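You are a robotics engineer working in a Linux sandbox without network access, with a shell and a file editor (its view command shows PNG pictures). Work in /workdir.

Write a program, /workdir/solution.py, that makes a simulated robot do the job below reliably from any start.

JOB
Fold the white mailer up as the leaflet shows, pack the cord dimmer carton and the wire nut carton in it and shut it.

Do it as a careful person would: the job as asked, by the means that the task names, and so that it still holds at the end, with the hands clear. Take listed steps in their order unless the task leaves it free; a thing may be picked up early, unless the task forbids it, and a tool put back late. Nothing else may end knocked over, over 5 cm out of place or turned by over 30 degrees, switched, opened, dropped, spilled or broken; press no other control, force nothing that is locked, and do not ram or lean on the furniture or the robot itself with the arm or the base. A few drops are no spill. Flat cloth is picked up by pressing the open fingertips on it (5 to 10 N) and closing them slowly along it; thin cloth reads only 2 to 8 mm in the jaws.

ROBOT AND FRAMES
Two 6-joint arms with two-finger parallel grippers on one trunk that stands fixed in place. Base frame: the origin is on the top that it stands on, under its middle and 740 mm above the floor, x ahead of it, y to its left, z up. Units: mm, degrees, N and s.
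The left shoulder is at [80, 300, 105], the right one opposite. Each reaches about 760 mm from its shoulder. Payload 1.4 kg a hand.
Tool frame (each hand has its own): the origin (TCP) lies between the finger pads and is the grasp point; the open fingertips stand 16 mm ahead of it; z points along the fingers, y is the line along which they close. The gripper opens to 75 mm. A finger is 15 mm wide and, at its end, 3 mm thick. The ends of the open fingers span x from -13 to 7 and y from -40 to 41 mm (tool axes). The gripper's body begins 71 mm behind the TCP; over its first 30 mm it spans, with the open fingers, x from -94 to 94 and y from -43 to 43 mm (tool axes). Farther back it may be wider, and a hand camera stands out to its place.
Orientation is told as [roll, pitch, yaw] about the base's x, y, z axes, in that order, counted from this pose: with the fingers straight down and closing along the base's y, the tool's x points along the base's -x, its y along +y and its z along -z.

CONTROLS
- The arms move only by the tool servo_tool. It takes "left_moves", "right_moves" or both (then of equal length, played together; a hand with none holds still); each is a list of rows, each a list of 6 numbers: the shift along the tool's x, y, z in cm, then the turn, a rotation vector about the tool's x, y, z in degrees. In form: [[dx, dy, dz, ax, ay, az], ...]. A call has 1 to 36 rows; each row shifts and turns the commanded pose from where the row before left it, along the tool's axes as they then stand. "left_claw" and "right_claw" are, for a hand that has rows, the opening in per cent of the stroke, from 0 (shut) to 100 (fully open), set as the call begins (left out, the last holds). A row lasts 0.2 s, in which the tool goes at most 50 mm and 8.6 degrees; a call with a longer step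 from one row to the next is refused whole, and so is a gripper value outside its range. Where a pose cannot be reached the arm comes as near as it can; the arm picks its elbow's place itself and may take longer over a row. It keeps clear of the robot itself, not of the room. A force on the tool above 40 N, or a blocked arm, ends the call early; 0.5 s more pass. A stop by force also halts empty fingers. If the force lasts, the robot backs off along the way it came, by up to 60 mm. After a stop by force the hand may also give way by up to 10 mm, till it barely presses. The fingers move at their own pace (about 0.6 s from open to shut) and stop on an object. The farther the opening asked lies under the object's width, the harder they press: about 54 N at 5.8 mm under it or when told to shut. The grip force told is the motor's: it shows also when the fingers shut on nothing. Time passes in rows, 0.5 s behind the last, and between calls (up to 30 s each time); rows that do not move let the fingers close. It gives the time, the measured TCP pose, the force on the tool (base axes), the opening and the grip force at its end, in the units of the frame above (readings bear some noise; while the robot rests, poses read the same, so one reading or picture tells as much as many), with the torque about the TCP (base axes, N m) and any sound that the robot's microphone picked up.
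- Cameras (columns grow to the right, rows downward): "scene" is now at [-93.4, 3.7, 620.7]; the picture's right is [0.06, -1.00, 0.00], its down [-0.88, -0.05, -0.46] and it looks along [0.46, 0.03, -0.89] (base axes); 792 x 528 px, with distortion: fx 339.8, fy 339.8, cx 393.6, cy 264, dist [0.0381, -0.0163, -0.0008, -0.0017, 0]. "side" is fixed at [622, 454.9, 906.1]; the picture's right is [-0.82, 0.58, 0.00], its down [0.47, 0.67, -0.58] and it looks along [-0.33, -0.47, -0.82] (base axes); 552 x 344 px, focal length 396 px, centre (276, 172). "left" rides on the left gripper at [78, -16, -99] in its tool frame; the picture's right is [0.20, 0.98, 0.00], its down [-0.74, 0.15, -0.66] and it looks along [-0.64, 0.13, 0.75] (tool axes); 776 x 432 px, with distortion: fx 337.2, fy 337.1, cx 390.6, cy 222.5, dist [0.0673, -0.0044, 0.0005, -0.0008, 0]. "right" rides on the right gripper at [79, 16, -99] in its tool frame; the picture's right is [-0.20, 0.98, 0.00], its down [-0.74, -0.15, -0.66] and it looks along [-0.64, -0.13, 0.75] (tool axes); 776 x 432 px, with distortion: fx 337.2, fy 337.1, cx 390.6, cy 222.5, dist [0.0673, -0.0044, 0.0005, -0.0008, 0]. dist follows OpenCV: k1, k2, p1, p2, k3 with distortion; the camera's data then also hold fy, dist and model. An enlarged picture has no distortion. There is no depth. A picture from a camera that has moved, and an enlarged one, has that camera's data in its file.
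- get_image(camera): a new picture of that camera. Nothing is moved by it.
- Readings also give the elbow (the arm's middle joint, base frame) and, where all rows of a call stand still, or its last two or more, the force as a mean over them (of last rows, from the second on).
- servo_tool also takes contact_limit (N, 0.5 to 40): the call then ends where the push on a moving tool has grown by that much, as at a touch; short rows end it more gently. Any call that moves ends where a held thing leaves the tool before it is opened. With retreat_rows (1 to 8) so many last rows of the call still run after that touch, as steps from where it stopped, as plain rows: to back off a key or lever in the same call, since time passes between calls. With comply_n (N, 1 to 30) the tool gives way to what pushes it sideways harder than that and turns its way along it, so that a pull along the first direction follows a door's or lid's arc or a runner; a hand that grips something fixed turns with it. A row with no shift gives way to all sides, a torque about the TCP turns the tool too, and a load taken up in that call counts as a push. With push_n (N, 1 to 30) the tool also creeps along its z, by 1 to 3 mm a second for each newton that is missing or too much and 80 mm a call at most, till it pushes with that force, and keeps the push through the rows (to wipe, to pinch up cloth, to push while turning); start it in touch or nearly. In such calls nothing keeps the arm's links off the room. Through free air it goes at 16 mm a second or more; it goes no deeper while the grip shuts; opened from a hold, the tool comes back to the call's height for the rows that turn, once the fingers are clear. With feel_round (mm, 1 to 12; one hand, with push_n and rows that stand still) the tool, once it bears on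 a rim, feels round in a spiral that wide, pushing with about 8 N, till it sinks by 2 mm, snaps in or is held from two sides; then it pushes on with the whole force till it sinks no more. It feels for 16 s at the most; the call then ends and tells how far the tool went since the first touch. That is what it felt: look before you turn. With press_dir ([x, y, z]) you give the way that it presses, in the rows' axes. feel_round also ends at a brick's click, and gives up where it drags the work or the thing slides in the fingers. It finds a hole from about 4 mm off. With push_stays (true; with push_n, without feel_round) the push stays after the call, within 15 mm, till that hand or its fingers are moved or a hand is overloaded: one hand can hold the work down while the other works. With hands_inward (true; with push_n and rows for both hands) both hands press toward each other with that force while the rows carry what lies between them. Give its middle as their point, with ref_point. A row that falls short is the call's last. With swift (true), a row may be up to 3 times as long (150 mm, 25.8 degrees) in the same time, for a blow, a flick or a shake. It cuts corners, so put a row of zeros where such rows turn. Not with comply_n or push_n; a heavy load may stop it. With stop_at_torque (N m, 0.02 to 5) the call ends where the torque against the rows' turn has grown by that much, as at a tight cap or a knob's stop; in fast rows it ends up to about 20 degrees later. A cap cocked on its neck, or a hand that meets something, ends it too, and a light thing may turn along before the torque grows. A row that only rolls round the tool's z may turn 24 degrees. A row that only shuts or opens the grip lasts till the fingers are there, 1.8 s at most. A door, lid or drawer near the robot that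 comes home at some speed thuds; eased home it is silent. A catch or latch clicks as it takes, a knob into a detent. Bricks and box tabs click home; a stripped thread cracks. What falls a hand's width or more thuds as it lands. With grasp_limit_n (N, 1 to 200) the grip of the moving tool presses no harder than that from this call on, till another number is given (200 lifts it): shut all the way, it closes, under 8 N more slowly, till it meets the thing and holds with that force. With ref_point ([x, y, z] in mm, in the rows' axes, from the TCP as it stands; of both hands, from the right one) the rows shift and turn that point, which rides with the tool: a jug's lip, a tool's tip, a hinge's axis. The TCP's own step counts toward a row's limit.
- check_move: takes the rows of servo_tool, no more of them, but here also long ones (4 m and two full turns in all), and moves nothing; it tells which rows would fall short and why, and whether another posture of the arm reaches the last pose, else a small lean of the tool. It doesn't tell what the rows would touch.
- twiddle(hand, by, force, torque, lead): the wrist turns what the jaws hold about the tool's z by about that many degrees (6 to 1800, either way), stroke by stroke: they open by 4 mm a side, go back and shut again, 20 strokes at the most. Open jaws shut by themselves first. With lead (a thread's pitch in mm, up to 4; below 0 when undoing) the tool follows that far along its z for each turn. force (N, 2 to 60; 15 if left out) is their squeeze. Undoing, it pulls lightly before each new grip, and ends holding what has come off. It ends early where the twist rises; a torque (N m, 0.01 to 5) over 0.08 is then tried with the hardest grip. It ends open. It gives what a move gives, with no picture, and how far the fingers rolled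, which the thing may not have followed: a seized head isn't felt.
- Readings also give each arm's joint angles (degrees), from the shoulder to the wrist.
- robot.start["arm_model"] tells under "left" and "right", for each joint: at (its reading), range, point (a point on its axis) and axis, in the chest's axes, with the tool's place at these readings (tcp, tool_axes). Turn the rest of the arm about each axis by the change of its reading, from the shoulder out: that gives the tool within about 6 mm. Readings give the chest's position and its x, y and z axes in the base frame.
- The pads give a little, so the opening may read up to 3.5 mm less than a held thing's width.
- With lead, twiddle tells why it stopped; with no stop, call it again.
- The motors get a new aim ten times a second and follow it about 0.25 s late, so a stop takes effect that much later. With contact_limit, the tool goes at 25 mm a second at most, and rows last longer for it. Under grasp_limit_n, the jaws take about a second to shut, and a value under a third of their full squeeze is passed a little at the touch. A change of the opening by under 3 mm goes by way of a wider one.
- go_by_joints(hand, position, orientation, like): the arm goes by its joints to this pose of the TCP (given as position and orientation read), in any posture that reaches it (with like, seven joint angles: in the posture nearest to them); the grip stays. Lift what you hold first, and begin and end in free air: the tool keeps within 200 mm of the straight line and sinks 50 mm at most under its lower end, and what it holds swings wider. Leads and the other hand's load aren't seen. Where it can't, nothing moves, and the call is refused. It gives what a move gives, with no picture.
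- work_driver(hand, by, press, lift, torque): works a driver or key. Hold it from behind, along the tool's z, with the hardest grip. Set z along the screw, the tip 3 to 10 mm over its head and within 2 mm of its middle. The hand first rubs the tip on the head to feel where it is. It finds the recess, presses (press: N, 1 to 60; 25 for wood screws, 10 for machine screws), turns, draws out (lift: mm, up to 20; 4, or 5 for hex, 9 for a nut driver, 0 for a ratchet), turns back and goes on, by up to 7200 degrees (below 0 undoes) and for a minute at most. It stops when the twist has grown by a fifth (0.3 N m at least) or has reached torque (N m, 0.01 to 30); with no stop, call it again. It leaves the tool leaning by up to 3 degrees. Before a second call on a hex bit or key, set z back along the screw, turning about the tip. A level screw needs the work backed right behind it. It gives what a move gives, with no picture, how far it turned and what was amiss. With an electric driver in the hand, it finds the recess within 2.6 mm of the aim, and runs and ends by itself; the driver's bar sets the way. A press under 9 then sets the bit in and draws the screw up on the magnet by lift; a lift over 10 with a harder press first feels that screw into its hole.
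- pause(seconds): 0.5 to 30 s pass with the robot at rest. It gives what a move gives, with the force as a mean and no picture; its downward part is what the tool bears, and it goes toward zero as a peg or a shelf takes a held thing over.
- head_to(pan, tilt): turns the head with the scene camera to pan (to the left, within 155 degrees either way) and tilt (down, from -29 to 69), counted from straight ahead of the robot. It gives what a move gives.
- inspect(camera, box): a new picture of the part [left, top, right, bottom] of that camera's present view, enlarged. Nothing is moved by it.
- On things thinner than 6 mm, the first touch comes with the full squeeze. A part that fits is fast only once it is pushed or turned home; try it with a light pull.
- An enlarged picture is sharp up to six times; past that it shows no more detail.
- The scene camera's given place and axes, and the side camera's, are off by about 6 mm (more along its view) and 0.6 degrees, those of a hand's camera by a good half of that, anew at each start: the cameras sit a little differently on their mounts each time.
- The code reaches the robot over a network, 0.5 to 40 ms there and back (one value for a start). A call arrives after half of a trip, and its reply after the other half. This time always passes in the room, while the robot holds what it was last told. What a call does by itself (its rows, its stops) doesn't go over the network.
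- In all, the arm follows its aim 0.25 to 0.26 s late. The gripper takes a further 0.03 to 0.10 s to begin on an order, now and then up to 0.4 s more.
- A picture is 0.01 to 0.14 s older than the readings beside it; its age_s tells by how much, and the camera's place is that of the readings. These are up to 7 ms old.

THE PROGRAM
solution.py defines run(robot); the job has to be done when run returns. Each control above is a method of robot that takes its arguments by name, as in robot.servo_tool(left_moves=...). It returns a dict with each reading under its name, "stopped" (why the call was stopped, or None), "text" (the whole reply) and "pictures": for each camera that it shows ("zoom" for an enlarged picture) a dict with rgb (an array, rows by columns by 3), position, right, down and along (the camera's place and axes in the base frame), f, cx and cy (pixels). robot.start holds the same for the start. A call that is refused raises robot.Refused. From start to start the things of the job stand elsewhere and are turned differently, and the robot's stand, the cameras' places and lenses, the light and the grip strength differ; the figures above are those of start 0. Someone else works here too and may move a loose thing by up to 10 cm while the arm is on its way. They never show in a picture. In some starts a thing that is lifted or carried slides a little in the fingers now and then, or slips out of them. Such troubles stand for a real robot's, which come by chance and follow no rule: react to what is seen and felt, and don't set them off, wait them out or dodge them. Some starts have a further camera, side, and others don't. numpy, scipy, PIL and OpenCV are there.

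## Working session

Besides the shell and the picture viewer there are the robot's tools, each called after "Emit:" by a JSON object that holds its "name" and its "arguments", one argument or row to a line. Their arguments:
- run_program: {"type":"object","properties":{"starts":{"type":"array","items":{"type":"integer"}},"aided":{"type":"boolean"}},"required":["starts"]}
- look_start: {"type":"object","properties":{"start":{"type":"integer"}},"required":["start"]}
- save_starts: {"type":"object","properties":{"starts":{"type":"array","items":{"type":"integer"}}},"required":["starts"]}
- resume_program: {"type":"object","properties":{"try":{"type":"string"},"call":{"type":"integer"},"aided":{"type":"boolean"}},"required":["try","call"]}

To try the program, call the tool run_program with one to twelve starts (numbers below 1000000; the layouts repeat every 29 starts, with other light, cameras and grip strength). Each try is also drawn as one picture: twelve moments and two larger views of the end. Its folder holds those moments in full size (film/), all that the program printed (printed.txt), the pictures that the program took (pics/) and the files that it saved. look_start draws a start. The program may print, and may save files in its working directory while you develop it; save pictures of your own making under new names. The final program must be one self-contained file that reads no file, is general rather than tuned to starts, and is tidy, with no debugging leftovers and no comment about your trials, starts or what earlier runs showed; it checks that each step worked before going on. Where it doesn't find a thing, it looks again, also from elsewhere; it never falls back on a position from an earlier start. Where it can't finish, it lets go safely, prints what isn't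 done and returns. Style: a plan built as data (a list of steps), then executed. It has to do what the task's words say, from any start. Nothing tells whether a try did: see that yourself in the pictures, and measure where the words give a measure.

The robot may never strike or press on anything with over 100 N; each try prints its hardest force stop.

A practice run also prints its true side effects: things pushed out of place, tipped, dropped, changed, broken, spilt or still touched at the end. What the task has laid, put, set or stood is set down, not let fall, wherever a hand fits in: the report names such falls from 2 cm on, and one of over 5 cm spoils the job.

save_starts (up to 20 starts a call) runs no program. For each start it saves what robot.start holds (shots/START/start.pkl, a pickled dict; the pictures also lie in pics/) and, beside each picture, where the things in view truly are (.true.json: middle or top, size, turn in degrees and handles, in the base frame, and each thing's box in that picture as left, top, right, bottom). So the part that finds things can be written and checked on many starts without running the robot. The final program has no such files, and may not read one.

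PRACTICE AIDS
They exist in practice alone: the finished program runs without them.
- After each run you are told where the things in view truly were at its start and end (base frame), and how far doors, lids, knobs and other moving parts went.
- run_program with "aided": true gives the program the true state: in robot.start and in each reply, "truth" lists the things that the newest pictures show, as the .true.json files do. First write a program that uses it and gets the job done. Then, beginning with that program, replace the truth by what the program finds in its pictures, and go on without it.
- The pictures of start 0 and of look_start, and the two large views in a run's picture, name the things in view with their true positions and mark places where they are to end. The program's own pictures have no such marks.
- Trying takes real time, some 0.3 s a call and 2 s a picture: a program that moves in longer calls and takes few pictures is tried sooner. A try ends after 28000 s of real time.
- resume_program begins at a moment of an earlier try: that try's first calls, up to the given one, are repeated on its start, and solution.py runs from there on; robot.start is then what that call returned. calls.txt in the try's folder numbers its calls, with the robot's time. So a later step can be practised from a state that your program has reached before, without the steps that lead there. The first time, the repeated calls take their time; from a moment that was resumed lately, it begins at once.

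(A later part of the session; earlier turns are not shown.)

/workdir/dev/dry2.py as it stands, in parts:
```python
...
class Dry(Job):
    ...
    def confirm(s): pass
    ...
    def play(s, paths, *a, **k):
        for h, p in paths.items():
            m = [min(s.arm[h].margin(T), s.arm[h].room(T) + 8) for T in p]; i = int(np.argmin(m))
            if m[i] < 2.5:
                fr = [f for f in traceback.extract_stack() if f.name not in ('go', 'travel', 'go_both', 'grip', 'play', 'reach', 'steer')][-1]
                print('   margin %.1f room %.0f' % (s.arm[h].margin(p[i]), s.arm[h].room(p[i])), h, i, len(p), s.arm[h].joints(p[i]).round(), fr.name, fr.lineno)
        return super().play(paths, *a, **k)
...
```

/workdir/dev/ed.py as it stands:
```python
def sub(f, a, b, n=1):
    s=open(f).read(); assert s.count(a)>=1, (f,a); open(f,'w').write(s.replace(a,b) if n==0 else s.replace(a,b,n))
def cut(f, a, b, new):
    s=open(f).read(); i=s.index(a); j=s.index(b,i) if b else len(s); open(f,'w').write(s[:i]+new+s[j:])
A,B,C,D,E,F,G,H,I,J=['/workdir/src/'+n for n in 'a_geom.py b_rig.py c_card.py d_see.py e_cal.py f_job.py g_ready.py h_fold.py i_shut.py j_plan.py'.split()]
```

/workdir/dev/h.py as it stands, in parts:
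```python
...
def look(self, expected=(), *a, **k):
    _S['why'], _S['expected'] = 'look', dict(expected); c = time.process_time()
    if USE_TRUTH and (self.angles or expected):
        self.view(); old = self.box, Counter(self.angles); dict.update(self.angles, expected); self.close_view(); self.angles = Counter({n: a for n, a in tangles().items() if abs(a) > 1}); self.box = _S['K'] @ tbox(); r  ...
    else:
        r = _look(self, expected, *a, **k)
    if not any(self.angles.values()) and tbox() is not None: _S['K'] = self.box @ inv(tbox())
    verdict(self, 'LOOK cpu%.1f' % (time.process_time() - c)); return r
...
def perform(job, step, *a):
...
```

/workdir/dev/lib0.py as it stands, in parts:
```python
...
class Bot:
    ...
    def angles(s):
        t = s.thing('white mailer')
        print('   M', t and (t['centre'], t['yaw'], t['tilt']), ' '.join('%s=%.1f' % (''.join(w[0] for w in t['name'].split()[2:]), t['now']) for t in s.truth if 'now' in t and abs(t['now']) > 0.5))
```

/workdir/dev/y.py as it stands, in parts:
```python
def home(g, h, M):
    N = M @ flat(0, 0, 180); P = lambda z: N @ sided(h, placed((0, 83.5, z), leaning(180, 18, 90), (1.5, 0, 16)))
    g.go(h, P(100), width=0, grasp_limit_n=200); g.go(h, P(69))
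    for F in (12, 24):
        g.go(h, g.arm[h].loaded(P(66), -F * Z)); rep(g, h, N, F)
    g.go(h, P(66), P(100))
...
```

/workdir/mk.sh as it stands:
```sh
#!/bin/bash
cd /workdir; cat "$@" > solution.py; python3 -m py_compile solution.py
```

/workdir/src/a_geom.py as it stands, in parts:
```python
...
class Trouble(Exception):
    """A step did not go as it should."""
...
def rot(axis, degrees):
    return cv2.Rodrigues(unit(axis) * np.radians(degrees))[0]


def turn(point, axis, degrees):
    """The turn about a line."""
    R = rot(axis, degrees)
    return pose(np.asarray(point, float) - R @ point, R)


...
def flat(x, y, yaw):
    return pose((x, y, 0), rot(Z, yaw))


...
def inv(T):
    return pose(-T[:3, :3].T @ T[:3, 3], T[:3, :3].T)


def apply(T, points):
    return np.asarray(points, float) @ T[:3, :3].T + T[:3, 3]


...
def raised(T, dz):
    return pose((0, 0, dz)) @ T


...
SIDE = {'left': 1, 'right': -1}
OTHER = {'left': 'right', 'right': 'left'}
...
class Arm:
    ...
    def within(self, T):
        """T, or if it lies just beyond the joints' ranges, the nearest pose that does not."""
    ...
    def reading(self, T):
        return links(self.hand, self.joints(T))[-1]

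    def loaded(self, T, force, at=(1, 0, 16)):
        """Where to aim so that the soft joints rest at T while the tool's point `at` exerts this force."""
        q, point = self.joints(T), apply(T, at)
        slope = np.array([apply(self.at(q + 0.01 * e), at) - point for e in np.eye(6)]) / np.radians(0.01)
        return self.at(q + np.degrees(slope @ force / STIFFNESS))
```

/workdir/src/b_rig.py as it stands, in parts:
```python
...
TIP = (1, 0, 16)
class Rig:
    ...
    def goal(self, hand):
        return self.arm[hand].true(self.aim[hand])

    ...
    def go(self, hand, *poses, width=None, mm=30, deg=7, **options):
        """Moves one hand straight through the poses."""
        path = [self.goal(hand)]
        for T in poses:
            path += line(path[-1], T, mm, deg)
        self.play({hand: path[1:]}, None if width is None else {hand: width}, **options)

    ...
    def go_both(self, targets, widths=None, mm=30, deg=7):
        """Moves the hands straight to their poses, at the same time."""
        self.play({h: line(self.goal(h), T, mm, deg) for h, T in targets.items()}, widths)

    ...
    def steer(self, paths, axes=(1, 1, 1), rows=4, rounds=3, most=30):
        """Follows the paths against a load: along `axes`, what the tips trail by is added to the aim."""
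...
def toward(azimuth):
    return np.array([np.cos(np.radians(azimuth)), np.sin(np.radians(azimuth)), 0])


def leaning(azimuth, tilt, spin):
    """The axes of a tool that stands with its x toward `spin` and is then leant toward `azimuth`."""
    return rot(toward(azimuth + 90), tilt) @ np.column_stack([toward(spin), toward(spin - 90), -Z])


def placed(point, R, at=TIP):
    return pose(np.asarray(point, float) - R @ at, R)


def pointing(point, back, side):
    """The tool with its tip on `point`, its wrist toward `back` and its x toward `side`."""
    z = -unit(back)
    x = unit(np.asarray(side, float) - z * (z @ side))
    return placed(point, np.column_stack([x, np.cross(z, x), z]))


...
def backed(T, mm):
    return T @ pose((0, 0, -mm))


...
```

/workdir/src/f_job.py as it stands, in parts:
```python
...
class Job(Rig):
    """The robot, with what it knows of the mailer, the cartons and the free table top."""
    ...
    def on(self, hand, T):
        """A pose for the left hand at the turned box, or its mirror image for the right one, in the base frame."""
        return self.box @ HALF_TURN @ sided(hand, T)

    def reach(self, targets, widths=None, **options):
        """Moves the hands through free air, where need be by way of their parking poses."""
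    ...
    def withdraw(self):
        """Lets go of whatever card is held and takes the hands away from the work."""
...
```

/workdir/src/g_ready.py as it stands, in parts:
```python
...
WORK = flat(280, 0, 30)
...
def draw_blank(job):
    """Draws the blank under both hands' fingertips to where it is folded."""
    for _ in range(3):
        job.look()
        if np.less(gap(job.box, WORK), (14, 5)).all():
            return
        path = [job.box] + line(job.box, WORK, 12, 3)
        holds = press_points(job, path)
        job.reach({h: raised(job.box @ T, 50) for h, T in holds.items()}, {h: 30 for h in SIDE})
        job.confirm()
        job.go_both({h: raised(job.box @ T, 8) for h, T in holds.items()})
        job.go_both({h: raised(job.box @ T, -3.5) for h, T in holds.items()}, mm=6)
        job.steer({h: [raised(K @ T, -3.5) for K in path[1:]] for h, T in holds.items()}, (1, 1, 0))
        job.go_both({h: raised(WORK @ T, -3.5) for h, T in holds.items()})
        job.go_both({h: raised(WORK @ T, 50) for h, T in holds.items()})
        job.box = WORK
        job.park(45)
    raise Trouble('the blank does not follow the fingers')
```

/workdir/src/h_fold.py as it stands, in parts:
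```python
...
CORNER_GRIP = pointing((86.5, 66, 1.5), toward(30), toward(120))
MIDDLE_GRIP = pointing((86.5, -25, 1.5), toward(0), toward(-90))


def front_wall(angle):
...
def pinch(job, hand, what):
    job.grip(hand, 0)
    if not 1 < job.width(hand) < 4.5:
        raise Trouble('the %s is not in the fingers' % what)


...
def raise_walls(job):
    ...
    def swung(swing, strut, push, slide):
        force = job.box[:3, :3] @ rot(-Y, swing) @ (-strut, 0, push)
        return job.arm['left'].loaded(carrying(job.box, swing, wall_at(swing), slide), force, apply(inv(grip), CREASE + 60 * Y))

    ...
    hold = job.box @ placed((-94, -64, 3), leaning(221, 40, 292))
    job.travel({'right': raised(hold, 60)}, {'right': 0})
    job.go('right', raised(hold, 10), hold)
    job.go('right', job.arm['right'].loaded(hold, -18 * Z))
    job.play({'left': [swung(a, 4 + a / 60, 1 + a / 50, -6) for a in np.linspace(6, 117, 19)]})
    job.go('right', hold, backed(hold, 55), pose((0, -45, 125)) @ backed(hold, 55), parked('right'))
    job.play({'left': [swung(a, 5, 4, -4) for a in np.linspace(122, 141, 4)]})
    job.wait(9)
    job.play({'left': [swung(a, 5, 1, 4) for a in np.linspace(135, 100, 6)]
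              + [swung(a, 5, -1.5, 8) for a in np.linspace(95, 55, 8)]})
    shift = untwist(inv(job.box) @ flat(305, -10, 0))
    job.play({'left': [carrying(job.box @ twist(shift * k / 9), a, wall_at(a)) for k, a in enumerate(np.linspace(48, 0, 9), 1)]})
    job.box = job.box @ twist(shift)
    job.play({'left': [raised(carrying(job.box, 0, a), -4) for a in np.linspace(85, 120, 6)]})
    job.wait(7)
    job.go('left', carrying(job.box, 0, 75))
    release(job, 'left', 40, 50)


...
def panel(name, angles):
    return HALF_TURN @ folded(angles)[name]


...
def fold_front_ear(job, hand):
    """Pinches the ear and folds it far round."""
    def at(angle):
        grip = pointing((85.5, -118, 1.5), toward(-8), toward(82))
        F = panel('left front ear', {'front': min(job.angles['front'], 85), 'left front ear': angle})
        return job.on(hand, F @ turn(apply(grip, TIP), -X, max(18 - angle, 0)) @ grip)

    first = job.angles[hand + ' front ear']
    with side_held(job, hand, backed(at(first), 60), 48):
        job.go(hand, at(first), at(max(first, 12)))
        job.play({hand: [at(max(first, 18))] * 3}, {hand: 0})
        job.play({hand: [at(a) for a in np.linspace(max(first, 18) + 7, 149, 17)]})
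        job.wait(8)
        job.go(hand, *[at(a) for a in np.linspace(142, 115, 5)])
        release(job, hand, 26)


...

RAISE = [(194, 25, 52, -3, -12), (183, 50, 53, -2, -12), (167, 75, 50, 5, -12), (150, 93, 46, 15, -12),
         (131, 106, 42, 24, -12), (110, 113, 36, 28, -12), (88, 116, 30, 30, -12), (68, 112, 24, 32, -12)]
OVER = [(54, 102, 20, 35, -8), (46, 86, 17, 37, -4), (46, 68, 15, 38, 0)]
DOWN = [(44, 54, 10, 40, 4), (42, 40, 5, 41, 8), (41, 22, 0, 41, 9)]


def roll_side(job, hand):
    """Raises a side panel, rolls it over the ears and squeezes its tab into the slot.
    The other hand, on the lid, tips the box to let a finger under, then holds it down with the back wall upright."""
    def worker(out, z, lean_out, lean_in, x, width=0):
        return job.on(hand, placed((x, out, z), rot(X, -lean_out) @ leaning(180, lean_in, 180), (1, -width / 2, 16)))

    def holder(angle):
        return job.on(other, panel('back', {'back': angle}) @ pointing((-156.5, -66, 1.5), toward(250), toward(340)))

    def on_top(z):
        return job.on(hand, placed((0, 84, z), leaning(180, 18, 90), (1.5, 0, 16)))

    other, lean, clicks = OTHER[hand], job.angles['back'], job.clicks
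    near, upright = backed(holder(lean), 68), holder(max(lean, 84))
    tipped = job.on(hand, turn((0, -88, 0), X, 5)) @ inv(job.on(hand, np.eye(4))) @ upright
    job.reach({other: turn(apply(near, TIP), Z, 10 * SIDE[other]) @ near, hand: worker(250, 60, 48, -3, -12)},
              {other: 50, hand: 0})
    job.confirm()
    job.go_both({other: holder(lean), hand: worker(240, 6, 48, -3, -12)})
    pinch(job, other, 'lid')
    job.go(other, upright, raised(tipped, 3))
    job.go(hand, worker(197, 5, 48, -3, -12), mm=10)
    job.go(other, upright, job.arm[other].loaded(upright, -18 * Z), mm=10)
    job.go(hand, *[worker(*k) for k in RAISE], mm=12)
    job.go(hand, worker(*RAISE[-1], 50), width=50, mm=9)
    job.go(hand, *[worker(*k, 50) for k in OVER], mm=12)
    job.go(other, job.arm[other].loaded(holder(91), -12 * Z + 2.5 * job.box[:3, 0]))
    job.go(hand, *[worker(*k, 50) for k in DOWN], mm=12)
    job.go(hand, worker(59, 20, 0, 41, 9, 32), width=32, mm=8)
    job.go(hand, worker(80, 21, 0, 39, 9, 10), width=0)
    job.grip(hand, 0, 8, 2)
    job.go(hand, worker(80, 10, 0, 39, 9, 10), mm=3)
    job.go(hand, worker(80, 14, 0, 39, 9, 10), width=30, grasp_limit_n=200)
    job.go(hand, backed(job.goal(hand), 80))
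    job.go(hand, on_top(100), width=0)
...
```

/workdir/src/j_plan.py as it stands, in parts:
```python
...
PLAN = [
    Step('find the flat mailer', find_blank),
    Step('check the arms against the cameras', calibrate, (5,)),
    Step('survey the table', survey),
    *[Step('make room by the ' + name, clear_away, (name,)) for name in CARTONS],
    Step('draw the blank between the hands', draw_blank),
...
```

View /workdir/runs/072_start74/film.png

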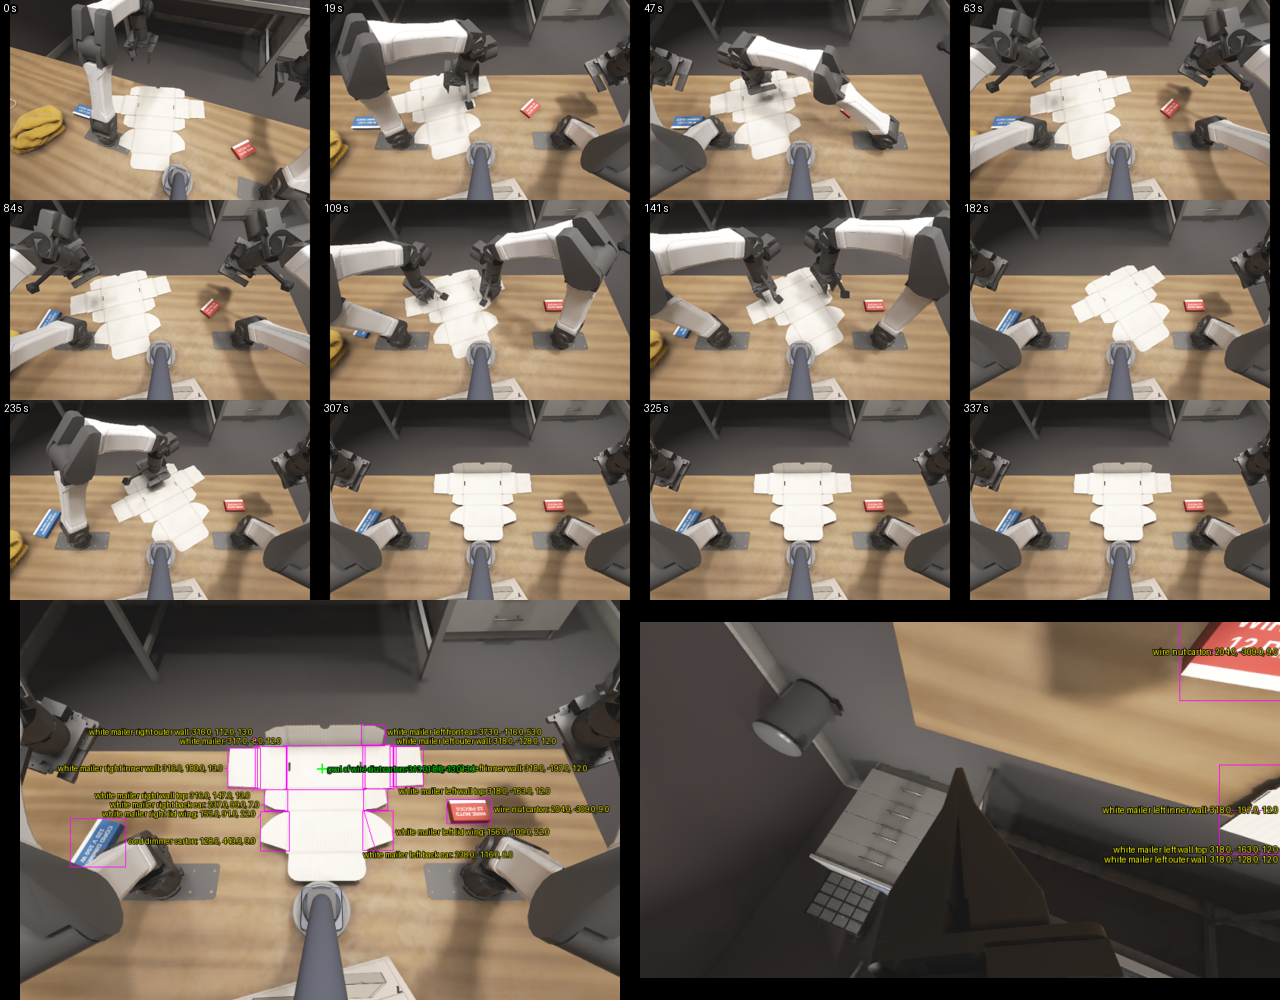

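```bash
cd /workdir; for r in 58 63 68 74; do echo == $r; grep -B2 -A2 "TEXT stopped.*force\|SAY" runs/072_start$r/log.txt | cut -c1-230 | head -24; done
```

```text
== 58
 406.0 job.go(other, job.arm[other].loaded(ho l [   2 -184    3] lag[-10   7   8] F22 w66.0 M(283 0 2 -180 t0) 
 407.1 job.go(hand, at(first), at(max(first,  r [ 50 119  35] lag[ 2  2 -1] F2 w48.0 M(283 0 2 -180 t0) rifrea=-21
   TEXT stopped in row 3 (left hand): the force on the tool passed its limit at 40 N (the readings are from after the stop); the commanded pose is now the measured one
 409.1 job.play({hand: [at(max(first, 18))] * l [   4 -184    0] lag[-8  7  5] F27 w66.0 r [ 48 120  35] lag[ 2  3 -1] F2 w1.9 M(279 0 2 -181 t0) rifrea=19
 413.0 job.play({hand: [at(a) for a in np.lin r [40 53 38] lag[ 1 -3  0] F2 w1.9 M(280 0 5 -181 t1) rifrea=149 leou=-4
--
 437.2 pinch(job, other, 'lid')               r [-88  65  99] lag[ 2 -1  0] F1 w2.2 M(279 0 2 -181 t0) 
 438.6 job.go(other, upright, raised(tipped,  r [-62  76 110] lag[ 0  1 -1] F1 w2.2 M(279 -4 10 -181 t4) riou=3 ba=82
   TEXT stopped in row 5 (left hand): the force on the tool passed its limit at 40 N (the readings are from after the stop); the commanded pose is now the measured one
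 441.1 job.go(hand, worker(197, 5, 48, -3, -1 l [  12 -202    3] lag[ 0 -5 -2] F13 w0.0 r [-63  77 109] lag[ 0  1 -1] F2 w2.2 M(279 -4 11 -181 t5) 
 442.9 job.go(other, upright, job.arm[other]. r [-61  70 101] lag[ -3 -18  32] F15 w2.2 M(278 -4 2 -181 t0) lein=4 leto=4 leou=7
--
 695.4 job.park()                             l [  11 -300  150] lag[ 0 -1  0] F1 w62.0 r [ 10 300 150] lag[-1 -1  0] F1 w0.0 M(281 2 2 -180 t0) 
  LOOK cpu2.0 box(280.5 1.7 -180.0) err(0.7 -0.4 0.2) lein=87/92 leto=92/87 lebaea=87/90 fl=85/88
  SAY The mailer is folded, packed and shut.
== 63
  72.8 self.go(hand, next((way for way in way r [ 176 -184   75] lag[-1 -1 -2] F1 w26.0 M(183 28 2 -22 t0) 
  74.8 self.park()                            r [ 197 -275  151] lag[-1  0  1] F2 w26.0 M(183 28 2 -22 t0) 
  SAY make room by the wire nut carton: the wire nut carton is not in the fingers; trying again
  LOOK cpu1.0 box(182.7 26.4 -21.9) err(0.0 -0.0 0.0) 
  SPOT scene wire (array([ 218., -276.,    0.]), 105) (array([ 214., -276.,    9.]), 105.0)
--
 128.6 job.park(45)                           l [162 426 153] lag[0 2 3] F1 w29.9 r [-286 -353  150] lag[ 0 -1  0] F1 w29.9 M(265 -4 2 24 t0) 
 130.3 self.park()                            l [141 267 150] lag[0 2 0] F1 w29.9 r [-160 -253  153] lag[-1  2  3] F0 w29.9 M(265 -4 2 24 t0) 
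  SAY draw the blank between the hands: the blank does not follow the fingers; trying again
  LOOK cpu1.0 box(265.4 -5.3 23.9) err(0.0 0.0 0.0) 
  LOOK cpu1.0 box(265.4 -5.2 23.9) err(0.0 0.0 0.0) 
--
 221.6 job.go('left', at(-2.5, 75, -8))       l [82 39 10] lag[ 0 -1  0] F0 w74.8 M(270 -4 2 26 t0) 
 222.9 job.go('left', at(-2.5, 75, 14), mm=7) l [81 42 -2] lag[-1  2 11] F28 w74.5 M(270 -4 2 26 t0) 
   TEXT stopped in row 1 (left hand): the force on the tool passed its limit at 40 N (the readings are from after the stop); the commanded pose is now the measured one
 224.7 job.grip('left', 45, 13, 1)            l [80 42 -2] lag[-1  2 11] F27 w70.2 r [-251 -371  151] lag[ 0 -1  0] F1 w29.9 M(270 -3 2 26 t0) 
 227.0 job.go('left', at(13, width, 14, x), d l [78 43  6] lag[-1  3  9] F29 w69.2 M(270 -3 2 26 t0) fr=18
--
 740.4 job.park()                             l [  27 -299  149] lag[ 2 -1 -1] F1 w61.9 r [ 19 302 147] lag[ 1  0 -3] F1 w0.0 M(291 3 2 -181 t0) 
  LOOK cpu2.0 box(291.4 1.5 179.4) err(-0.8 0.4 0.2) leto=93/90 lebaea=87/90 fl=111/88
  SAY The mailer is folded, packed and shut.
== 68
STEP 14 fold the right front ear in t=423.0
 428.5 job.reach({other: backed(hold, 70), ha l [   3 -205   67] lag[ 3 -1 -2] F0 w66.0 r [ 72 124  93] lag[0 0 0] F0 w48.5 M(287 -3 2 -181 t0) fr=84 rifrea=-22 lefrea=88 ba=67 ribaea=89 lebaea=87
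   TEXT stopped in row 3 (left hand): the force on the tool passed its limit at 40 N (the readings are from after the stop); the commanded pose is now the measured one
 431.4 job.go(other, backed(hold, 10), hold)  l [   0 -181    5] lag[ 0 -1  2] F8 w66.0 r [ 72 123  93] lag[0 0 0] F1 w48.5 M(287 -4 2 -181 t0) 
 432.1 job.go(other, job.arm[other].loaded(ho l [   3 -184    2] lag[-9  8  7] F22 w65.8 M(287 -4 2 -181 t0) 
--
 718.2 job.park()                             l [  11 -302  148] lag[ 1  1 -2] F0 w61.8 r [ 21 297 149] lag[ 0  0 -1] F0 w0.0 M(288 -4 2 -180 t0) 
  LOOK cpu2.0 box(285.7 -2.3 -179.0) err(-0.0 0.8 0.7) leto=92/89 lein=87/90 lebaea=87/90 fl=107/88
  SAY The mailer is folded, packed and shut.
== 74
 104.9 job.go_both({h: raised(job.box @ T, -3 l [  0 118   4] lag[0 0 4] F23 w29.4 r [ -85 -108    4] lag[0 0 4] F7 w30.1 M(266 175 2 15 t0) 
 106.3 job.steer({h: [raised(K @ T, -3.5) for l [-13  87   2] lag[ 3 15  3] F28 w28.8 r [ -85 -149    4] lag[ 0 11  5] F7 w30.1 M(268 145 2 17 t0) 
   TEXT stopped in row 3 (left hand): the force on the tool passed its limit at 40 N (the readings are from after the stop); the commanded pose is now the measured one
   TEXT stopped in row 6 (left hand): the force on the tool passed its limit at 40 N (the readings are from after the stop); the commanded pose is now the measured one
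 109.2 job.steer({h: [raised(K @ T, -3.5) for l [-23  53   6] lag[0 0 0] F12 w28.2 r [ -84 -191    4] lag[0 0 0] F1 w30.1 M(268 111 2 18 t0) 
 110.1 self.go(hand, T, width=max(self.width( l [-24  56   6] lag[-2  3  1] F7 w36.2 M(268 111 2 18 t0) 
--
 117.5 self.park()                            l [ 37 123 149] lag[ 0  0 -1] F1 w36.2 r [-118 -457  154] lag[-2  1  4] F1 w38.1 M(268 113 2 18 t0) 
 118.3 ANCHOR                                 r [-117 -458  150] lag[0 0 0] F1 w38.1 M(268 113 2 18 t0) 
  SAY draw the blank between the hands: stopped in row 6 (left hand): the force on the tool passed its limit at 40 N (the readings are from after the stop); the commanded pose is now the measured one; trying again
  LOOK cpu2.0 box(267.3 109.9 17.9) err(0.0 0.0 0.0) 
  LOOK cpu1.0 box(267.3 109.9 17.9) err(0.0 -0.0 0.0) 
--
 307.0 self.park(45)                          l [-111  459  149] lag[-2 -2 -1] F1 w39.7 r [-105 -437  151] lag[2 0 1] F2 w0.0 M(317 -8 12 0 t12) 
 322.1 self.park()                            l [-35 308 148] lag[ 0 -2 -2] F1 w39.7 r [ -35 -291  151] lag[ 0 -1  1] F1 w0.0 M(317 -8 12 0 t12) 
  SAY raise the front wall and the back wall: the mailer is not seen; trying again
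 325.5 self.park(45)                          l [-110  460  149] lag[-1 -1 -1] F1 w39.7 r [-107 -437  151] lag[ 0 -1  1] F1 w0.0 M(317 -8 12 0 t12) 
  EXC Trouble('the mailer is not seen') 
  SAY Stopped: the mailer is not seen.
Not done: raise the front wall and the back wall; turn the box round; stand the front wall upright; fold the left back ear in; fold the left front ear in; fold the right back ear in; fold the right front ear in; roll the left side
```

```bash
cd /workdir; awk '/^STEP 5/,/^STEP 6/' runs/072_start63/log.txt | grep -v park | cut -c1-190 | head -44; for r in runs/07[12]_start*; do echo -n "$(basename $r) "; awk '/^STEP 5/,/^STEP 6/' $r/log.txt | grep "raised(job.box @ T, -3" | sed 's/.*l \[.*lag\(\[[^]]*\]\) \(F[0-9]*\).*lag\(\[[^]]*\]\) \(F[0-9]*\).*/\2,\4/' | tr '\n' ' '; echo; done
```

```text
STEP 5 draw the blank between the hands t=74.8
  LOOK cpu0.9 box(182.7 26.5 -21.9) err(0.0 0.0 0.0) 
  80.3 job.reach({h: raised(job.box @ T, 50)  l [  3 119  55] lag[3 1 2] F1 w29.9 r [   0 -117   54] lag[0 1 1] F1 w29.9 M(183 28 2 -22 t0) 
  81.0 ANCHOR                                 l [  0 119  53] lag[0 1 0] F1 w29.9 M(183 28 2 -22 t0) 
  82.7 job.go_both({h: raised(job.box @ T, 8) l [ -1 120  10] lag[-1  2 -1] F1 w29.9 r [   0 -118   13] lag[0 0 2] F1 w29.9 M(183 28 2 -22 t0) 
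  83.6 job.go_both({h: raised(job.box @ T, -3 l [  0 119   2] lag[0 1 3] F20 w29.9 r [   0 -118    2] lag[0 0 3] F10 w29.9 M(183 28 2 -22 t0) 
  84.9 job.steer({h: [raised(K @ T, -3.5) for l [ -2 119   3] lag[-1  1  3] F12 w29.9 r [  37 -117    2] lag[-8 -4  3] F2 w29.9 M(189 25 2 -18 t0) 
  86.2 job.steer({h: [raised(K @ T, -3.5) for l [ -5 114   3] lag[-4  1  3] F9 w29.9 r [  90 -106    2] lag[-9 -7  3] F5 w29.9 M(198 20 2 -12 t0) 
  87.5 job.steer({h: [raised(K @ T, -3.5) for l [ -6 106   3] lag[-9  2  4] F11 w29.7 r [135 -89   2] lag[-8 -7  3] F4 w29.9 M(208 13 2 -7 t0) 
  89.0 job.steer({h: [raised(K @ T, -3.5) for l [-2 96  4] lag[-15   6   4] F13 w29.4 r [175 -71   2] lag[-8 -7  3] F4 w29.9 M(221 4 2 0 t0) 
  89.9 job.steer({h: [raised(K @ T, -3.5) for l [ 2 88  4] lag[-21   9   5] F12 w29.4 r [193 -61   2] lag[-7 -7  2] F4 w29.9 M(230 -3 2 4 t0) 
  90.6 job.steer({h: [raised(K @ T, -3.5) for l [ 3 86  5] lag[-25  10   5] F11 w29.4 r [194 -61   2] lag[-7 -7  2] F5 w29.9 M(230 -4 2 4 t0) 
  91.3 job.steer({h: [raised(K @ T, -3.5) for l [ 5 85  5] lag[-27  11   5] F9 w29.4 r [195 -60   2] lag[-5 -6  2] F3 w29.9 M(232 -5 2 4 t0) 
  92.0 job.steer({h: [raised(K @ T, -3.5) for l [ 5 85  5] lag[-29  11   6] F10 w29.2 r [194 -60   2] lag[-4 -5  3] F5 w29.9 M(232 -5 2 4 t0) 
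  92.7 job.go_both({h: raised(WORK @ T, -3.5) l [ 3 87  3] lag[-4  2  3] F12 w29.9 r [194 -60   2] lag[1 1 2] F8 w29.9 M(232 -5 2 4 t0) 
  93.7 job.go_both({h: raised(WORK @ T, 50) f l [ 7 84 53] lag[ 0 -1  0] F0 w29.9 r [192 -62  51] lag[-1 -1 -2] F1 w29.9 M(232 -5 2 4 t0) 
  LOOK cpu2.0 box(231.9 -6.4 4.4) err(-0.0 0.0 0.0) 
 101.6 job.reach({h: raised(job.box @ T, 50)  l [  1 117  53] lag[ 1 -1  0] F1 w29.9 r [ -86 -109   52] lag[-1 -1 -1] F1 w29.9 M(232 -5 2 4 t0) 
 103.2 job.go_both({h: raised(job.box @ T, 8) l [ -1 118  12] lag[-1  0  1] F0 w29.9 r [ -88 -110   12] lag[-3 -2  1] F1 w29.9 M(232 -5 2 4 t0) 
 104.2 job.go_both({h: raised(job.box @ T, -3 l [ -1 118   3] lag[-1  0  3] F14 w29.9 r [ -87 -109    2] lag[-2 -1  2] F12 w29.9 M(232 -5 2 4 t0) 
 105.6 job.steer({h: [raised(K @ T, -3.5) for l [  0 117   3] lag[2 0 4] F11 w29.9 r [ -52 -124    2] lag[-12  -2   3] F5 w30.1 M(239 -5 2 8 t0) 
 106.9 job.steer({h: [raised(K @ T, -3.5) for l [ -5 113   3] lag[-1  2  4] F10 w29.9 r [  16 -129    2] lag[-2 -2  3] F2 w29.9 M(256 -4 2 19 t0) 
 107.6 job.steer({h: [raised(K @ T, -3.5) for l [ -6 112   3] lag[-4  4  4] F11 w29.7 r [  17 -130    2] lag[-4  0  3] F3 w29.9 M(256 -4 2 19 t0) 
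 108.3 job.steer({h: [raised(K @ T, -3.5) for l [ -5 112   3] lag[-7  7  4] F10 w29.7 r [  17 -131    2] lag[-5  0  3] F4 w29.9 M(256 -4 2 19 t0) 
 109.0 job.steer({h: [raised(K @ T, -3.5) for l [ -5 111   4] lag[-9  9  4] F10 w29.7 r [  17 -131    2] lag[-6  1  3] F4 w29.9 M(256 -4 2 19 t0) 
 109.8 job.steer({h: [raised(K @ T, -3.5) for l [ -5 111   4] lag[-12  11   4] F11 w29.7 r [  17 -131    2] lag[-7  1  2] F6 w29.9 M(256 -4 2 19 t0) 
 110.5 job.go_both({h: raised(WORK @ T, -3.5) l [ -5 112   3] lag[-3  3  3] F11 w29.9 r [  16 -130    2] lag[-2  1  3] F10 w29.9 M(256 -4 2 19 t0) 
 111.4 job.go_both({h: raised(WORK @ T, 50) f l [ -4 109  51] lag[-1  0 -2] F1 w29.9 r [  17 -130   50] lag[-1  1 -3] F1 w29.9 M(256 -4 2 19 t0) 
  LOOK cpu1.1 box(256.2 -5.4 18.8) err(0.0 0.0 0.0) 
 118.2 job.reach({h: raised(job.box @ T, 50)  l [  2 119  53] lag[2 1 0] F1 w29.9 r [ -88 -109   53] lag[-3 -1  0] F1 w29.9 M(256 -4 2 19 t0) 
 119.8 job.go_both({h: raised(job.box @ T, 8) l [  2 119  11] lag[2 1 0] F1 w29.9 r [ -88 -109   12] lag[-3 -1  1] F1 w29.9 M(256 -4 2 19 t0) 
 120.7 job.go_both({h: raised(job.box @ T, -3 l [  1 119   3] lag[1 1 3] F14 w29.9 r [ -87 -108    2] lag[-2  0  2] F8 w29.9 M(256 -4 2 19 t0) 
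 122.0 job.steer({h: [raised(K @ T, -3.5) for l [ -2 116   3] lag[-4  3  3] F10 w29.9 r [ -46 -126    2] lag[-8 -1  3] F2 w29.9 M(263 -4 2 23 t0) 
 122.7 job.steer({h: [raised(K @ T, -3.5) for l [ -1 116   3] lag[-6  6  3] F11 w29.7 r [ -43 -126    2] lag[-13  -2   3] F3 w29.9 M(264 -4 2 23 t0) 
 123.4 job.steer({h: [raised(K @ T, -3.5) for l [ -1 116   3] lag[-8  8  4] F10 w29.7 r [ -38 -125    3] lag[-12  -2   3] F3 w29.9 M(265 -4 2 24 t0) 
 124.2 job.steer({h: [raised(K @ T, -3.5) for l [  0 115   4] lag[-10  10   4] F10 w29.7 r [ -38 -125    2] lag[-12  -2   3] F3 w29.9 M(265 -4 2 24 t0) 
 125.0 job.go_both({h: raised(WORK @ T, -3.5) l [ -2 115   3] lag[-4  2  4] F11 w29.9 r [ -39 -124    2] lag[0 1 3] F6 w29.9 M(265 -4 2 24 t0) 
 125.9 job.go_both({h: raised(WORK @ T, 50) f l [  0 113  53] lag[-2  0  0] F1 w29.9 r [ -39 -122   56] lag[-1  3  3] F2 w29.9 M(265 -4 2 24 t0) 
  SAY draw the blank between the hands: the blank does not follow the fingers; trying again
  LOOK cpu1.0 box(265.4 -5.3 23.9) err(0.0 0.0 0.0) 
  LOOK cpu1.0 box(265.4 -5.2 23.9) err(0.0 0.0 0.0) 
 135.8 job.reach({h: raised(job.box @ T, 50)  l [  2 119  52] lag[ 2  1 -1] F1 w29.9 r [ -88 -109   54] lag[-3 -1  1] F1 w29.9 M(265 -4 2 24 t0) 
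 137.5 job.go_both({h: raised(job.box @ T, 8) l [  1 119  10] lag[ 1  1 -1] F1 w29.9 r [ -85 -109   13] lag[ 0 -1  2] F1 w29.9 M(265 -4 2 24 t0) 
 138.4 job.go_both({h: raised(job.box @ T, -3 l [  0 119   3] lag[0 1 3] F14 w29.9 r [ -85 -108    2] lag[0 0 3] F10 w29.9 M(265 -4 2 24 t0) 
071_start32 
071_start35 F11,F10 F6,F16 
071_start36 F25,F13 F16,F8 
071_start38 F15,F10 F18,F17 
071_start41 F14,F9 F15,F21 
071_start46 F14,F10 F15,F12 
071_start48 F14,F16 F11,F14 
071_start49 F13,F11 
071_start56 F16,F10 F15,F14 
071_start57 F10,F7 F5,F11 
072_start58 F13,F16 F13,F13 
072_start60 F12,F17 F10,F14 
072_start62 F17,F7 F14,F8 
072_start63 F20,F10 F14,F12 F14,F8 F14,F10 
072_start66 F20,F13 
072_start68 F13,F11 F16,F19 
072_start69 F14,F8 F12,F9 
072_start71 F22,F17 F16,F14 
072_start72 F14,F9 F7,F13 
072_start73 F19,F9 F14,F15 
072_start74 F23,F7 F22,F11 F17,F16 
072_start76 F15,F9 F17,F16 
```

```bash
cd /workdir; cat > /tmp/e.py <<'E'
exec(open('/workdir/dev/ed.py').read())
cut(H, "RAISE = [", None, '''RAISE = [(194, 25, 52, -3, -12), (183, 50, 53, -2, -12), (167, 75, 50, 5, -12), (150, 93, 46, 15, -12),
         (131, 106, 42, 24, -12), (110, 113, 36, 28, -12), (88, 116, 30, 30, -12), (68, 112, 24, 32, -12)]
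OVER = [(54, 102, 20, 35, -8), (46, 86, 17, 37, -4), (46, 68, 15, 38, 0)]
OVER_AGAIN = [(140, 85, 50, 20, -12), (96, 82, 50, 28, -10), (70, 82, 38, 32, -6), OVER[-1]]
DOWN = [(44, 54, 10, 40, 4), (42, 40, 5, 41, 8), (41, 22, 0, 41, 9)]


def worker(job, hand, knot, width=0):
    out, z, lean_out, lean_in, x = knot
    return job.on(hand, placed((x, out, z), rot(X, -lean_out) @ leaning(180, lean_in, 180), (1, -width / 2, 16)))


def lid_holder(job, hand, angle):
    return job.on(hand, panel('back', {'back': angle}) @ pointing((-156.5, -66, 1.5), toward(250), toward(340)))


def raise_side(job, hand):
    """Raises a side panel and bends it over the ears. The other hand, on the lid, tips the box to let
    a finger under and then holds it down. A panel that has sprung open again needs no tipping."""
    other, lean = OTHER[hand], job.angles['back']
    hold, upright = lid_holder(job, other, lean), lid_holder(job, other, max(lean, 84))
    near = turn(apply(backed(hold, 68), TIP), Z, 10 * SIDE[other]) @ backed(hold, 68)
    sprung = job.angles[hand + ' top'] + job.angles[hand + ' inner'] > 50
    first = worker(job, hand, OVER_AGAIN[0], 50) if sprung else worker(job, hand, (250, 60, 48, -3, -12))
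    job.reach({other: near, hand: first}, {other: 50, hand: 50 if sprung else 0})
    job.confirm()
    job.go_both({other: hold, hand: first if sprung else worker(job, hand, (240, 6, 48, -3, -12))})
    pinch(job, other, 'lid')
    if not sprung:
        tipped = job.on(hand, turn((0, -88, 0), X, 5)) @ inv(job.on(hand, np.eye(4))) @ upright
        job.go(other, upright, raised(tipped, 3))
        job.go(hand, worker(job, hand, (197, 5, 48, -3, -12)), mm=10)
    job.go(other, upright, job.arm[other].loaded(upright, -18 * Z), mm=10)
    if not sprung:
        job.go(hand, *[worker(job, hand, knot) for knot in RAISE], mm=12)
        job.go(hand, worker(job, hand, RAISE[-1], 50), width=50, mm=9)
    job.go(hand, *[worker(job, hand, knot, 50) for knot in (OVER_AGAIN if sprung else OVER)], mm=12)


def ease(job, hand):
    """Goes from the full squeeze to a light grip. The gripper follows such a change only from a hard squeeze."""
    for _ in range(4):
        job.grip(hand, 0, 8)
        if job.reply[hand + '_grasp_force'] < 17:
            return
        job.grip(hand, 14, rows=1)
        job.grip(hand, 0, rows=1)


def roll_side(job, hand):
    """Rolls a side wall in, squeezes it, drags its tab down into the slot under a light grip and presses it home."""
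    def astride(z):
        return worker(job, hand, (80, z, 0, 39, 9), 10)

    def on_top(z):
        return job.on(hand, placed((0, 84, z), leaning(180, 18, 90), (1.5, 0, 16)))

    other, clicks = OTHER[hand], job.clicks
    raise_side(job, hand)
    job.go(other, job.arm[other].loaded(lid_holder(job, other, 91), -12 * Z + 2.5 * job.box[:3, 0]))
    job.go(hand, *[worker(job, hand, knot, 50) for knot in DOWN], mm=12)
    for _ in range(2):
        job.go(hand, worker(job, hand, (59, 20, 0, 41, 9), 32), width=32, mm=8)
        job.go(hand, astride(21), width=0)
        ease(job, hand)
        job.go(hand, astride(10), mm=3)
        job.go(hand, astride(14), width=30, grasp_limit_n=200)
        if job.clicks > clicks:
            break
    job.go(hand, backed(job.goal(hand), 80))
    job.go(hand, on_top(100), width=0)
    job.go(hand, on_top(69), on_top(66), job.arm[hand].loaded(on_top(66), -22 * Z))
    job.go(other, lid_holder(job, other, 90), lid_holder(job, other, 83), mm=6)
    job.grip(other, 44)
    job.go(other, backed(lid_holder(job, other, 85), 73))
    job.go(hand, on_top(66), on_top(100))
    if job.clicks == clicks:
        raise Trouble('the tab did not click into its slot')
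''')
sub(H, '''    """Pinches the ear and folds it far round."""
    def at(angle):
        grip = pointing((85.5, -118, 1.5), toward(-8), toward(82))
        F = panel('left front ear', {'front': min(job.angles['front'], 85), 'left front ear': angle})
''', '''    """Pinches the ear and folds it far round, then sets the wall upright by it."""
    def at(angle, wall=min(job.angles['front'], 86)):
        grip = pointing((85.5, -118, 1.5), toward(-8), toward(82))
        F = panel('left front ear', {'front': wall, 'left front ear': angle})
''')
sub(H, "job.go(hand, *[at(a) for a in np.linspace(142, 115, 5)])", "job.go(hand, *[at(*knot) for knot in np.linspace((142, 87), (115, 94), 5)])")
sub(H, "    job.go(other, backed(hold, 10), hold)\n", "    job.go(other, backed(hold, 10), hold, mm=15)\n")
sub(H, '''    job.play({'left': [swung(a, 5, 1, 4) for a in np.linspace(135, 100, 6)]
              + [swung(a, 5, -1.5, 8) for a in np.linspace(95, 55, 8)]})
''', '''    away = CLEAR_OF_MAST - job.box[0, 3]
    job.play({'left': [swung(a, 5, 1, slide) for a, slide in np.linspace((135, 4), (100, away), 6)]
              + [swung(a, 5, -1.5, away) for a in np.linspace(95, 55, 8)]})
    job.box = job.box @ flat(away, 0, 0)
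''')
sub(H, "MIDDLE_GRIP = pointing((86.5, -25, 1.5), toward(0), toward(-90))\n", "MIDDLE_GRIP = pointing((86.5, -25, 1.5), toward(0), toward(-90))\nCLEAR_OF_MAST = 340  # how far out the box has to be for its lid to rise past the mast\n")
sub(G, '''        job.steer({h: [raised(K @ T, -3.5) for K in path[1:]] for h, T in holds.items()}, (1, 1, 0))
        job.go_both({h: raised(WORK @ T, -3.5) for h, T in holds.items()})
''', '''        sink = {h: np.clip(3.5 + (16 - job.reply[h + '_ft_force'][2]) / 4, 1.5, 6) for h in SIDE}
        job.steer({h: [raised(K @ T, -sink[h]) for K in path] for h, T in holds.items()}, (1, 1, 0))
        job.go_both({h: raised(WORK @ T, -sink[h]) for h, T in holds.items()})
''')
E
python3 /tmp/e.py; cat dev/dry2.py; grep -n "" /dev/null; cat dev/sides.py
```

```text
# kinematic dry run of the whole plan on layouts: python3 dev/dry2.py [upto] layouts...
import sys, traceback
exec(open('/workdir/dev/L.py').read())
class Fake:
    class Refused(Exception): pass
    def __init__(s, start):
        s.T = {h: read_pose(start, h) for h in SIDE}; s.w = {h: 75 for h in SIDE}; s.t = 0; s.n = 0; s.start = s.rep(); s.held = 2.2; s.track = []
    def rep(s):
        r = dict(t=s.t, stopped=None, text='click')
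        for h, T in s.T.items():
            r[h + '_position'] = T[:3, 3]; r[h + '_orientation'] = Rotation.from_matrix(T[:3, :3] @ np.diag([-1., 1, -1])).as_euler('xyz', degrees=True)
            r[h + '_width'] = s.w[h]; r[h + '_joint angles'] = [0] * 7; r[h + '_ft_force'] = np.zeros(3); r[h + '_grasp_force'] = 57
        return r
    def servo_tool(s, **k):
        for h in s.T:
            if h + '_claw' in k: s.w[h] = max(s.held, k[h + '_claw'] * .75)
            for row in k.get(h + '_moves', []):
                assert np.linalg.norm(row[:3]) <= 5.001 and np.linalg.norm(row[3:]) <= 8.601, ('row too long', row)
                s.T[h] = s.T[h] @ twist(np.array(row) * [10, 10, 10, 1, 1, 1]); s.track.append((h, s.T[h], s.w[h], s.step))
        s.t += .5 + .2 * max(len(k.get(h + '_moves', [])) for h in s.T); s.n += 1
        return s.rep()
    def pause(s, seconds): s.t += seconds; return s.rep()
    def go_by_joints(s, **k): return s.rep()
    def head_to(s, **k): return s.rep()
_pk = Counter()
def packed(job, name): _pk[name] += 1; job.robot.held = 2.2; return _pk[name] % 2 == 0
_ld = Arm.loaded
def _loaded(s, T, *a): s.last = T, _ld(s, T, *a); return s.last[1]
Arm.loaded = _loaded
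class Dry(Job):
    def now(s, h):
        T = super().now(h); L = getattr(s.arm[h], 'last', None)
        return L[0] if L and gap(T, L[1])[0] < 1 else T
    def view(s, *a, **k): return None
    def look(s, expected=()): dict.update(s.angles, expected)
    def confirm(s): pass
    def close_view(s): return None
    def find_carton(s, name): s.park(0); return s.C[name]
    def map_table(s, v): pass
    def spot(s, view, name, guess, radius): s.robot.held = CARTONS[name].size[1]; s.cur = name; return guess
    def grip(s, hand, width, force=200, rows=3):
        if force == 13: s.robot.held = 68
        super().grip(hand, width, force, rows)
        if width > 50 and getattr(s, 'cur', None):
            s.C[s.cur] = level(s.goal(hand) @ pose((0,0,16))); print('   put', s.cur[:4], s.C[s.cur][:2, 3].round(), round(yaw_of(s.C[s.cur]))); s.cur = None
        if force != 22: s.robot.held = 2.2
    def play(s, paths, *a, **k):
        for h, p in paths.items():
            m = [min(s.arm[h].margin(T), s.arm[h].room(T) + 8) for T in p]; i = int(np.argmin(m))
            if m[i] < 2.5:
                fr = [f for f in traceback.extract_stack() if f.name not in ('go', 'travel', 'go_both', 'grip', 'play', 'reach', 'steer')][-1]
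                print('   margin %.1f room %.0f' % (s.arm[h].margin(p[i]), s.arm[h].room(p[i])), h, i, len(p), s.arm[h].joints(p[i]).round(), fr.name, fr.lineno)
        return super().play(paths, *a, **k)
def dry(i, steps, verbose=False):
    start = pickle.load(open('/workdir/shots/%d/start.pkl' % i, 'rb')); T = truth(i); f = Fake(start); job = Dry(f)
    t = T['white mailer']; job.box = flat(*t['centre'][:2], t['yaw'] - 90)
    job.C = {n: flat(*T[n]['centre'][:2], T[n]['yaw']) for n in CARTONS}
    yy, xx = np.mgrid[:301, :301] * 5. - 750; xx += 150
    v = View(start['pictures']['scene'], start); Job.map_table(job, v)
    col = np.nonzero(job.table_top()[:, 150])[0].min(); row = np.nonzero(job.table_top()[130])[0].max()
    top = (xx <= xx[0, row]) & (yy >= yy[min(col, np.nonzero(job.table_top()[:, 120])[0].min()), 0]) & (xx > -100); job.bare |= top & ~job.seen & (np.hypot(xx - 60, abs(yy) - 300) > 150) & (yy < 400)
    print('layout', i, job.box[:2, 3], round(yaw_of(job.box)), [C[:2, 3] for C in job.C.values()])
    for step in steps:
        if step.action in (calibrate, find_blank): continue
        f.step = step.what; t0, c0 = f.t, time.time()
        try: perform(job, step)
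        except Exception as e:
            print('   FAILED', step.what, repr(e))
            if not isinstance(e, (Stuck, Trouble)): traceback.print_exc()
            break
        if verbose or time.time() - c0 > 8: print('  %-45s %4.0f s  (cpu %.1f)' % (step.what, f.t - t0, time.time() - c0))
    return f
if __name__ == '__main__':
    if sys.argv[1] == 'all':
        f = dry(int(sys.argv[2]), PLAN + [Step('x', lambda j: j.look({'lid': 54, 'flap': 40, 'back': 91})), PLAN[-1]], True); print(f.t, f.n); pickle.dump(f.track, open('/tmp/track.pkl', 'wb'))
    else:
        for i in sys.argv[1:]: dry(int(i), PLAN[:6] + ([Step('x', lambda j: (setattr(j, 'box', j.home), print('   edge', j.table_edge)))] + [s for s in PLAN if s.action is pack]))
import re,glob,sys
for f in sorted(sum([glob.glob('/workdir/runs/%s*/log.txt'%r) for r in sys.argv[1:]],[])):
    A={}; on=None; out=''; click=False
    for l in open(f):
        m=re.match(r'STEP \d+ roll the (\w+)',l)
        if l.startswith('STEP') or 'SAY' in l:
            if out: print(out)
            out=''; on=m and m[1][:2]
            if on: out='%s %s'%(f[14:-8],on)
        if not on: continue
        if 'click' in l: click=True
        if 'LOOK' in l or 'M(' not in l: continue
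        A.update({k:int(v) for k,v in re.findall(r' (\w+)=(-?\d+)',l)})
        w=re.search(r' F(\d+) w([\d.]+)',l); tag=None
        for key,t in (('worker(80, 21','SQ'),('hand, 0, 8','EASE'),('worker(80, 10','SL'),('worker(80, 14','OP'),('on_top(100), w','BK'),('on_top(69)','PR')):
            if key in l: tag=t
        if tag=='SQ': out+=' fr%d ba%d lag%s'%(A['fr'],A['ba'],re.search(r'lag(\[.*?\])',l)[1].replace('  ',' '))
        if tag: out+=' |%s%s %s%s'%('*' if click else '',tag,'%d/%d'%(A.get(on+'to',0),A.get(on+'in',0)) if tag!='EASE' else '',' w%s'%w[2]+(' F'+w[1] if tag=='SL' else '') if tag in('SQ','EASE','SL') else ''); click=False
    if out: print(out)
```

```bash
cd /workdir; sed -i "s/PLAN + \[Step('x', lambda j: j.look({'lid': 54/PLAN[:17] + [Step('x', lambda j: j.look({'left outer': 51, 'left top': 46, 'left inner': 62, 'right outer': 51, 'right top': 46, 'right inner': 62}))] + PLAN[15:] + [Step('x', lambda j: j.look({'lid': 54/" dev/dry2.py; sed -i "s/(('worker(80, 21','SQ'),('hand, 0, 8','EASE'),('worker(80, 10','SL'),('worker(80, 14','OP')/(('astride(21)','SQ'),('hand, 0, 8','EASE'),('astride(10)','SL'),('astride(14)','OP')/" dev/sides.py; timeout 500 python3 dev/dry2.py all 0 2>&1 | tail -62
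cat > /tmp/x3.py <<'E'
FORCE = ('072_start76', 16, None)
_run = run
def run(robot):
    job = Job(robot); hand, other = 'right', 'left'
    for h, T in ((hand, worker(job, hand, (80, 21, 0, 39, 9), 10)), (other, job.arm[other].loaded(lid_holder(job, other, 91), -12 * Z + 2.5 * job.box[:3, 0]))):
        job.aim[h] = job.arm[h].reading(job.arm[h].within(T))
    job.go(hand, worker(job, hand, (80, 14, 0, 39, 9), 10), width=30, grasp_limit_n=200)
    job.go(hand, backed(job.goal(hand), 80))
    job.go(other, lid_holder(job, other, 90), lid_holder(job, other, 83), mm=6); job.grip(other, 44); job.go(other, backed(lid_holder(job, other, 85), 73))
    job.withdraw(); job.look({c: a for c, (a, _) in PLAN[16].creases.items()})
    perform(job, PLAN[16])
E
./mk.sh src/*.py dev/h.py /tmp/x3.py
```

```text
layout 0 [172.   8.] 11 [array([195., 359.]), array([ 300., -334.])]
  survey the table                                 4 s  (cpu 0.1)
  make room by the cord dimmer carton              0 s  (cpu 0.1)
  make room by the wire nut carton                 0 s  (cpu 0.1)
  draw the blank between the hands                12 s  (cpu 0.5)
  break the crease of the front wall              18 s  (cpu 0.1)
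   margin 1.4 room 1 left 7 19 [ 29.  28.  71.  87.  55. -59.] raise_walls 92
   margin 1.1 room 1 left 13 14 [ 28.  32.  64.  87.  57. -62.] raise_walls 97
  raise the front wall and the back wall          58 s  (cpu 0.3)
   margin 1.9 room 2 left 8 9 [ 23.  40.  62.  86.  53. -64.] slide_box 112
   margin 2.4 room 2 left 23 24 [  42.  -17.  130.   46.   80. -116.] slide_box 112
  turn the box round                              24 s  (cpu 0.3)
  stand the front wall upright                    26 s  (cpu 0.2)
  fold the left back ear in                       28 s  (cpu 0.2)
   margin 0.5 room 0 left 1 2 [42. 30. 73. 88. 85. 16.] release 23
  fold the left front ear in                      27 s  (cpu 0.3)
  fold the right back ear in                      28 s  (cpu 0.2)
   margin 0.5 room 0 right 2 3 [42. 30. 73. 88. 85. 16.] release 23
  fold the right front ear in                     27 s  (cpu 0.3)
  roll the left side wall in                      47 s  (cpu 0.3)
  roll the right side wall in                     47 s  (cpu 0.3)
  x                                                0 s  (cpu 0.0)
  roll the left side wall in                      40 s  (cpu 0.3)
  roll the right side wall in                     40 s  (cpu 0.3)
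   put cord [283.  -1.] 90
  pack the cord dimmer carton                     16 s  (cpu 0.2)
   put wire [283.   1.] -90
  pack the wire nut carton                        15 s  (cpu 0.2)
  crease the wings of the lid                     32 s  (cpu 0.2)
  fold the left wing square                       14 s  (cpu 0.3)
  fold the right wing square                      14 s  (cpu 0.3)
  fold the flap                                   18 s  (cpu 0.3)
  shut the lid                                    36 s  (cpu 0.2)
  x                                                0 s  (cpu 0.0)
  shut the lid                                    63 s  (cpu 0.6)
633.4000000000009 338
```

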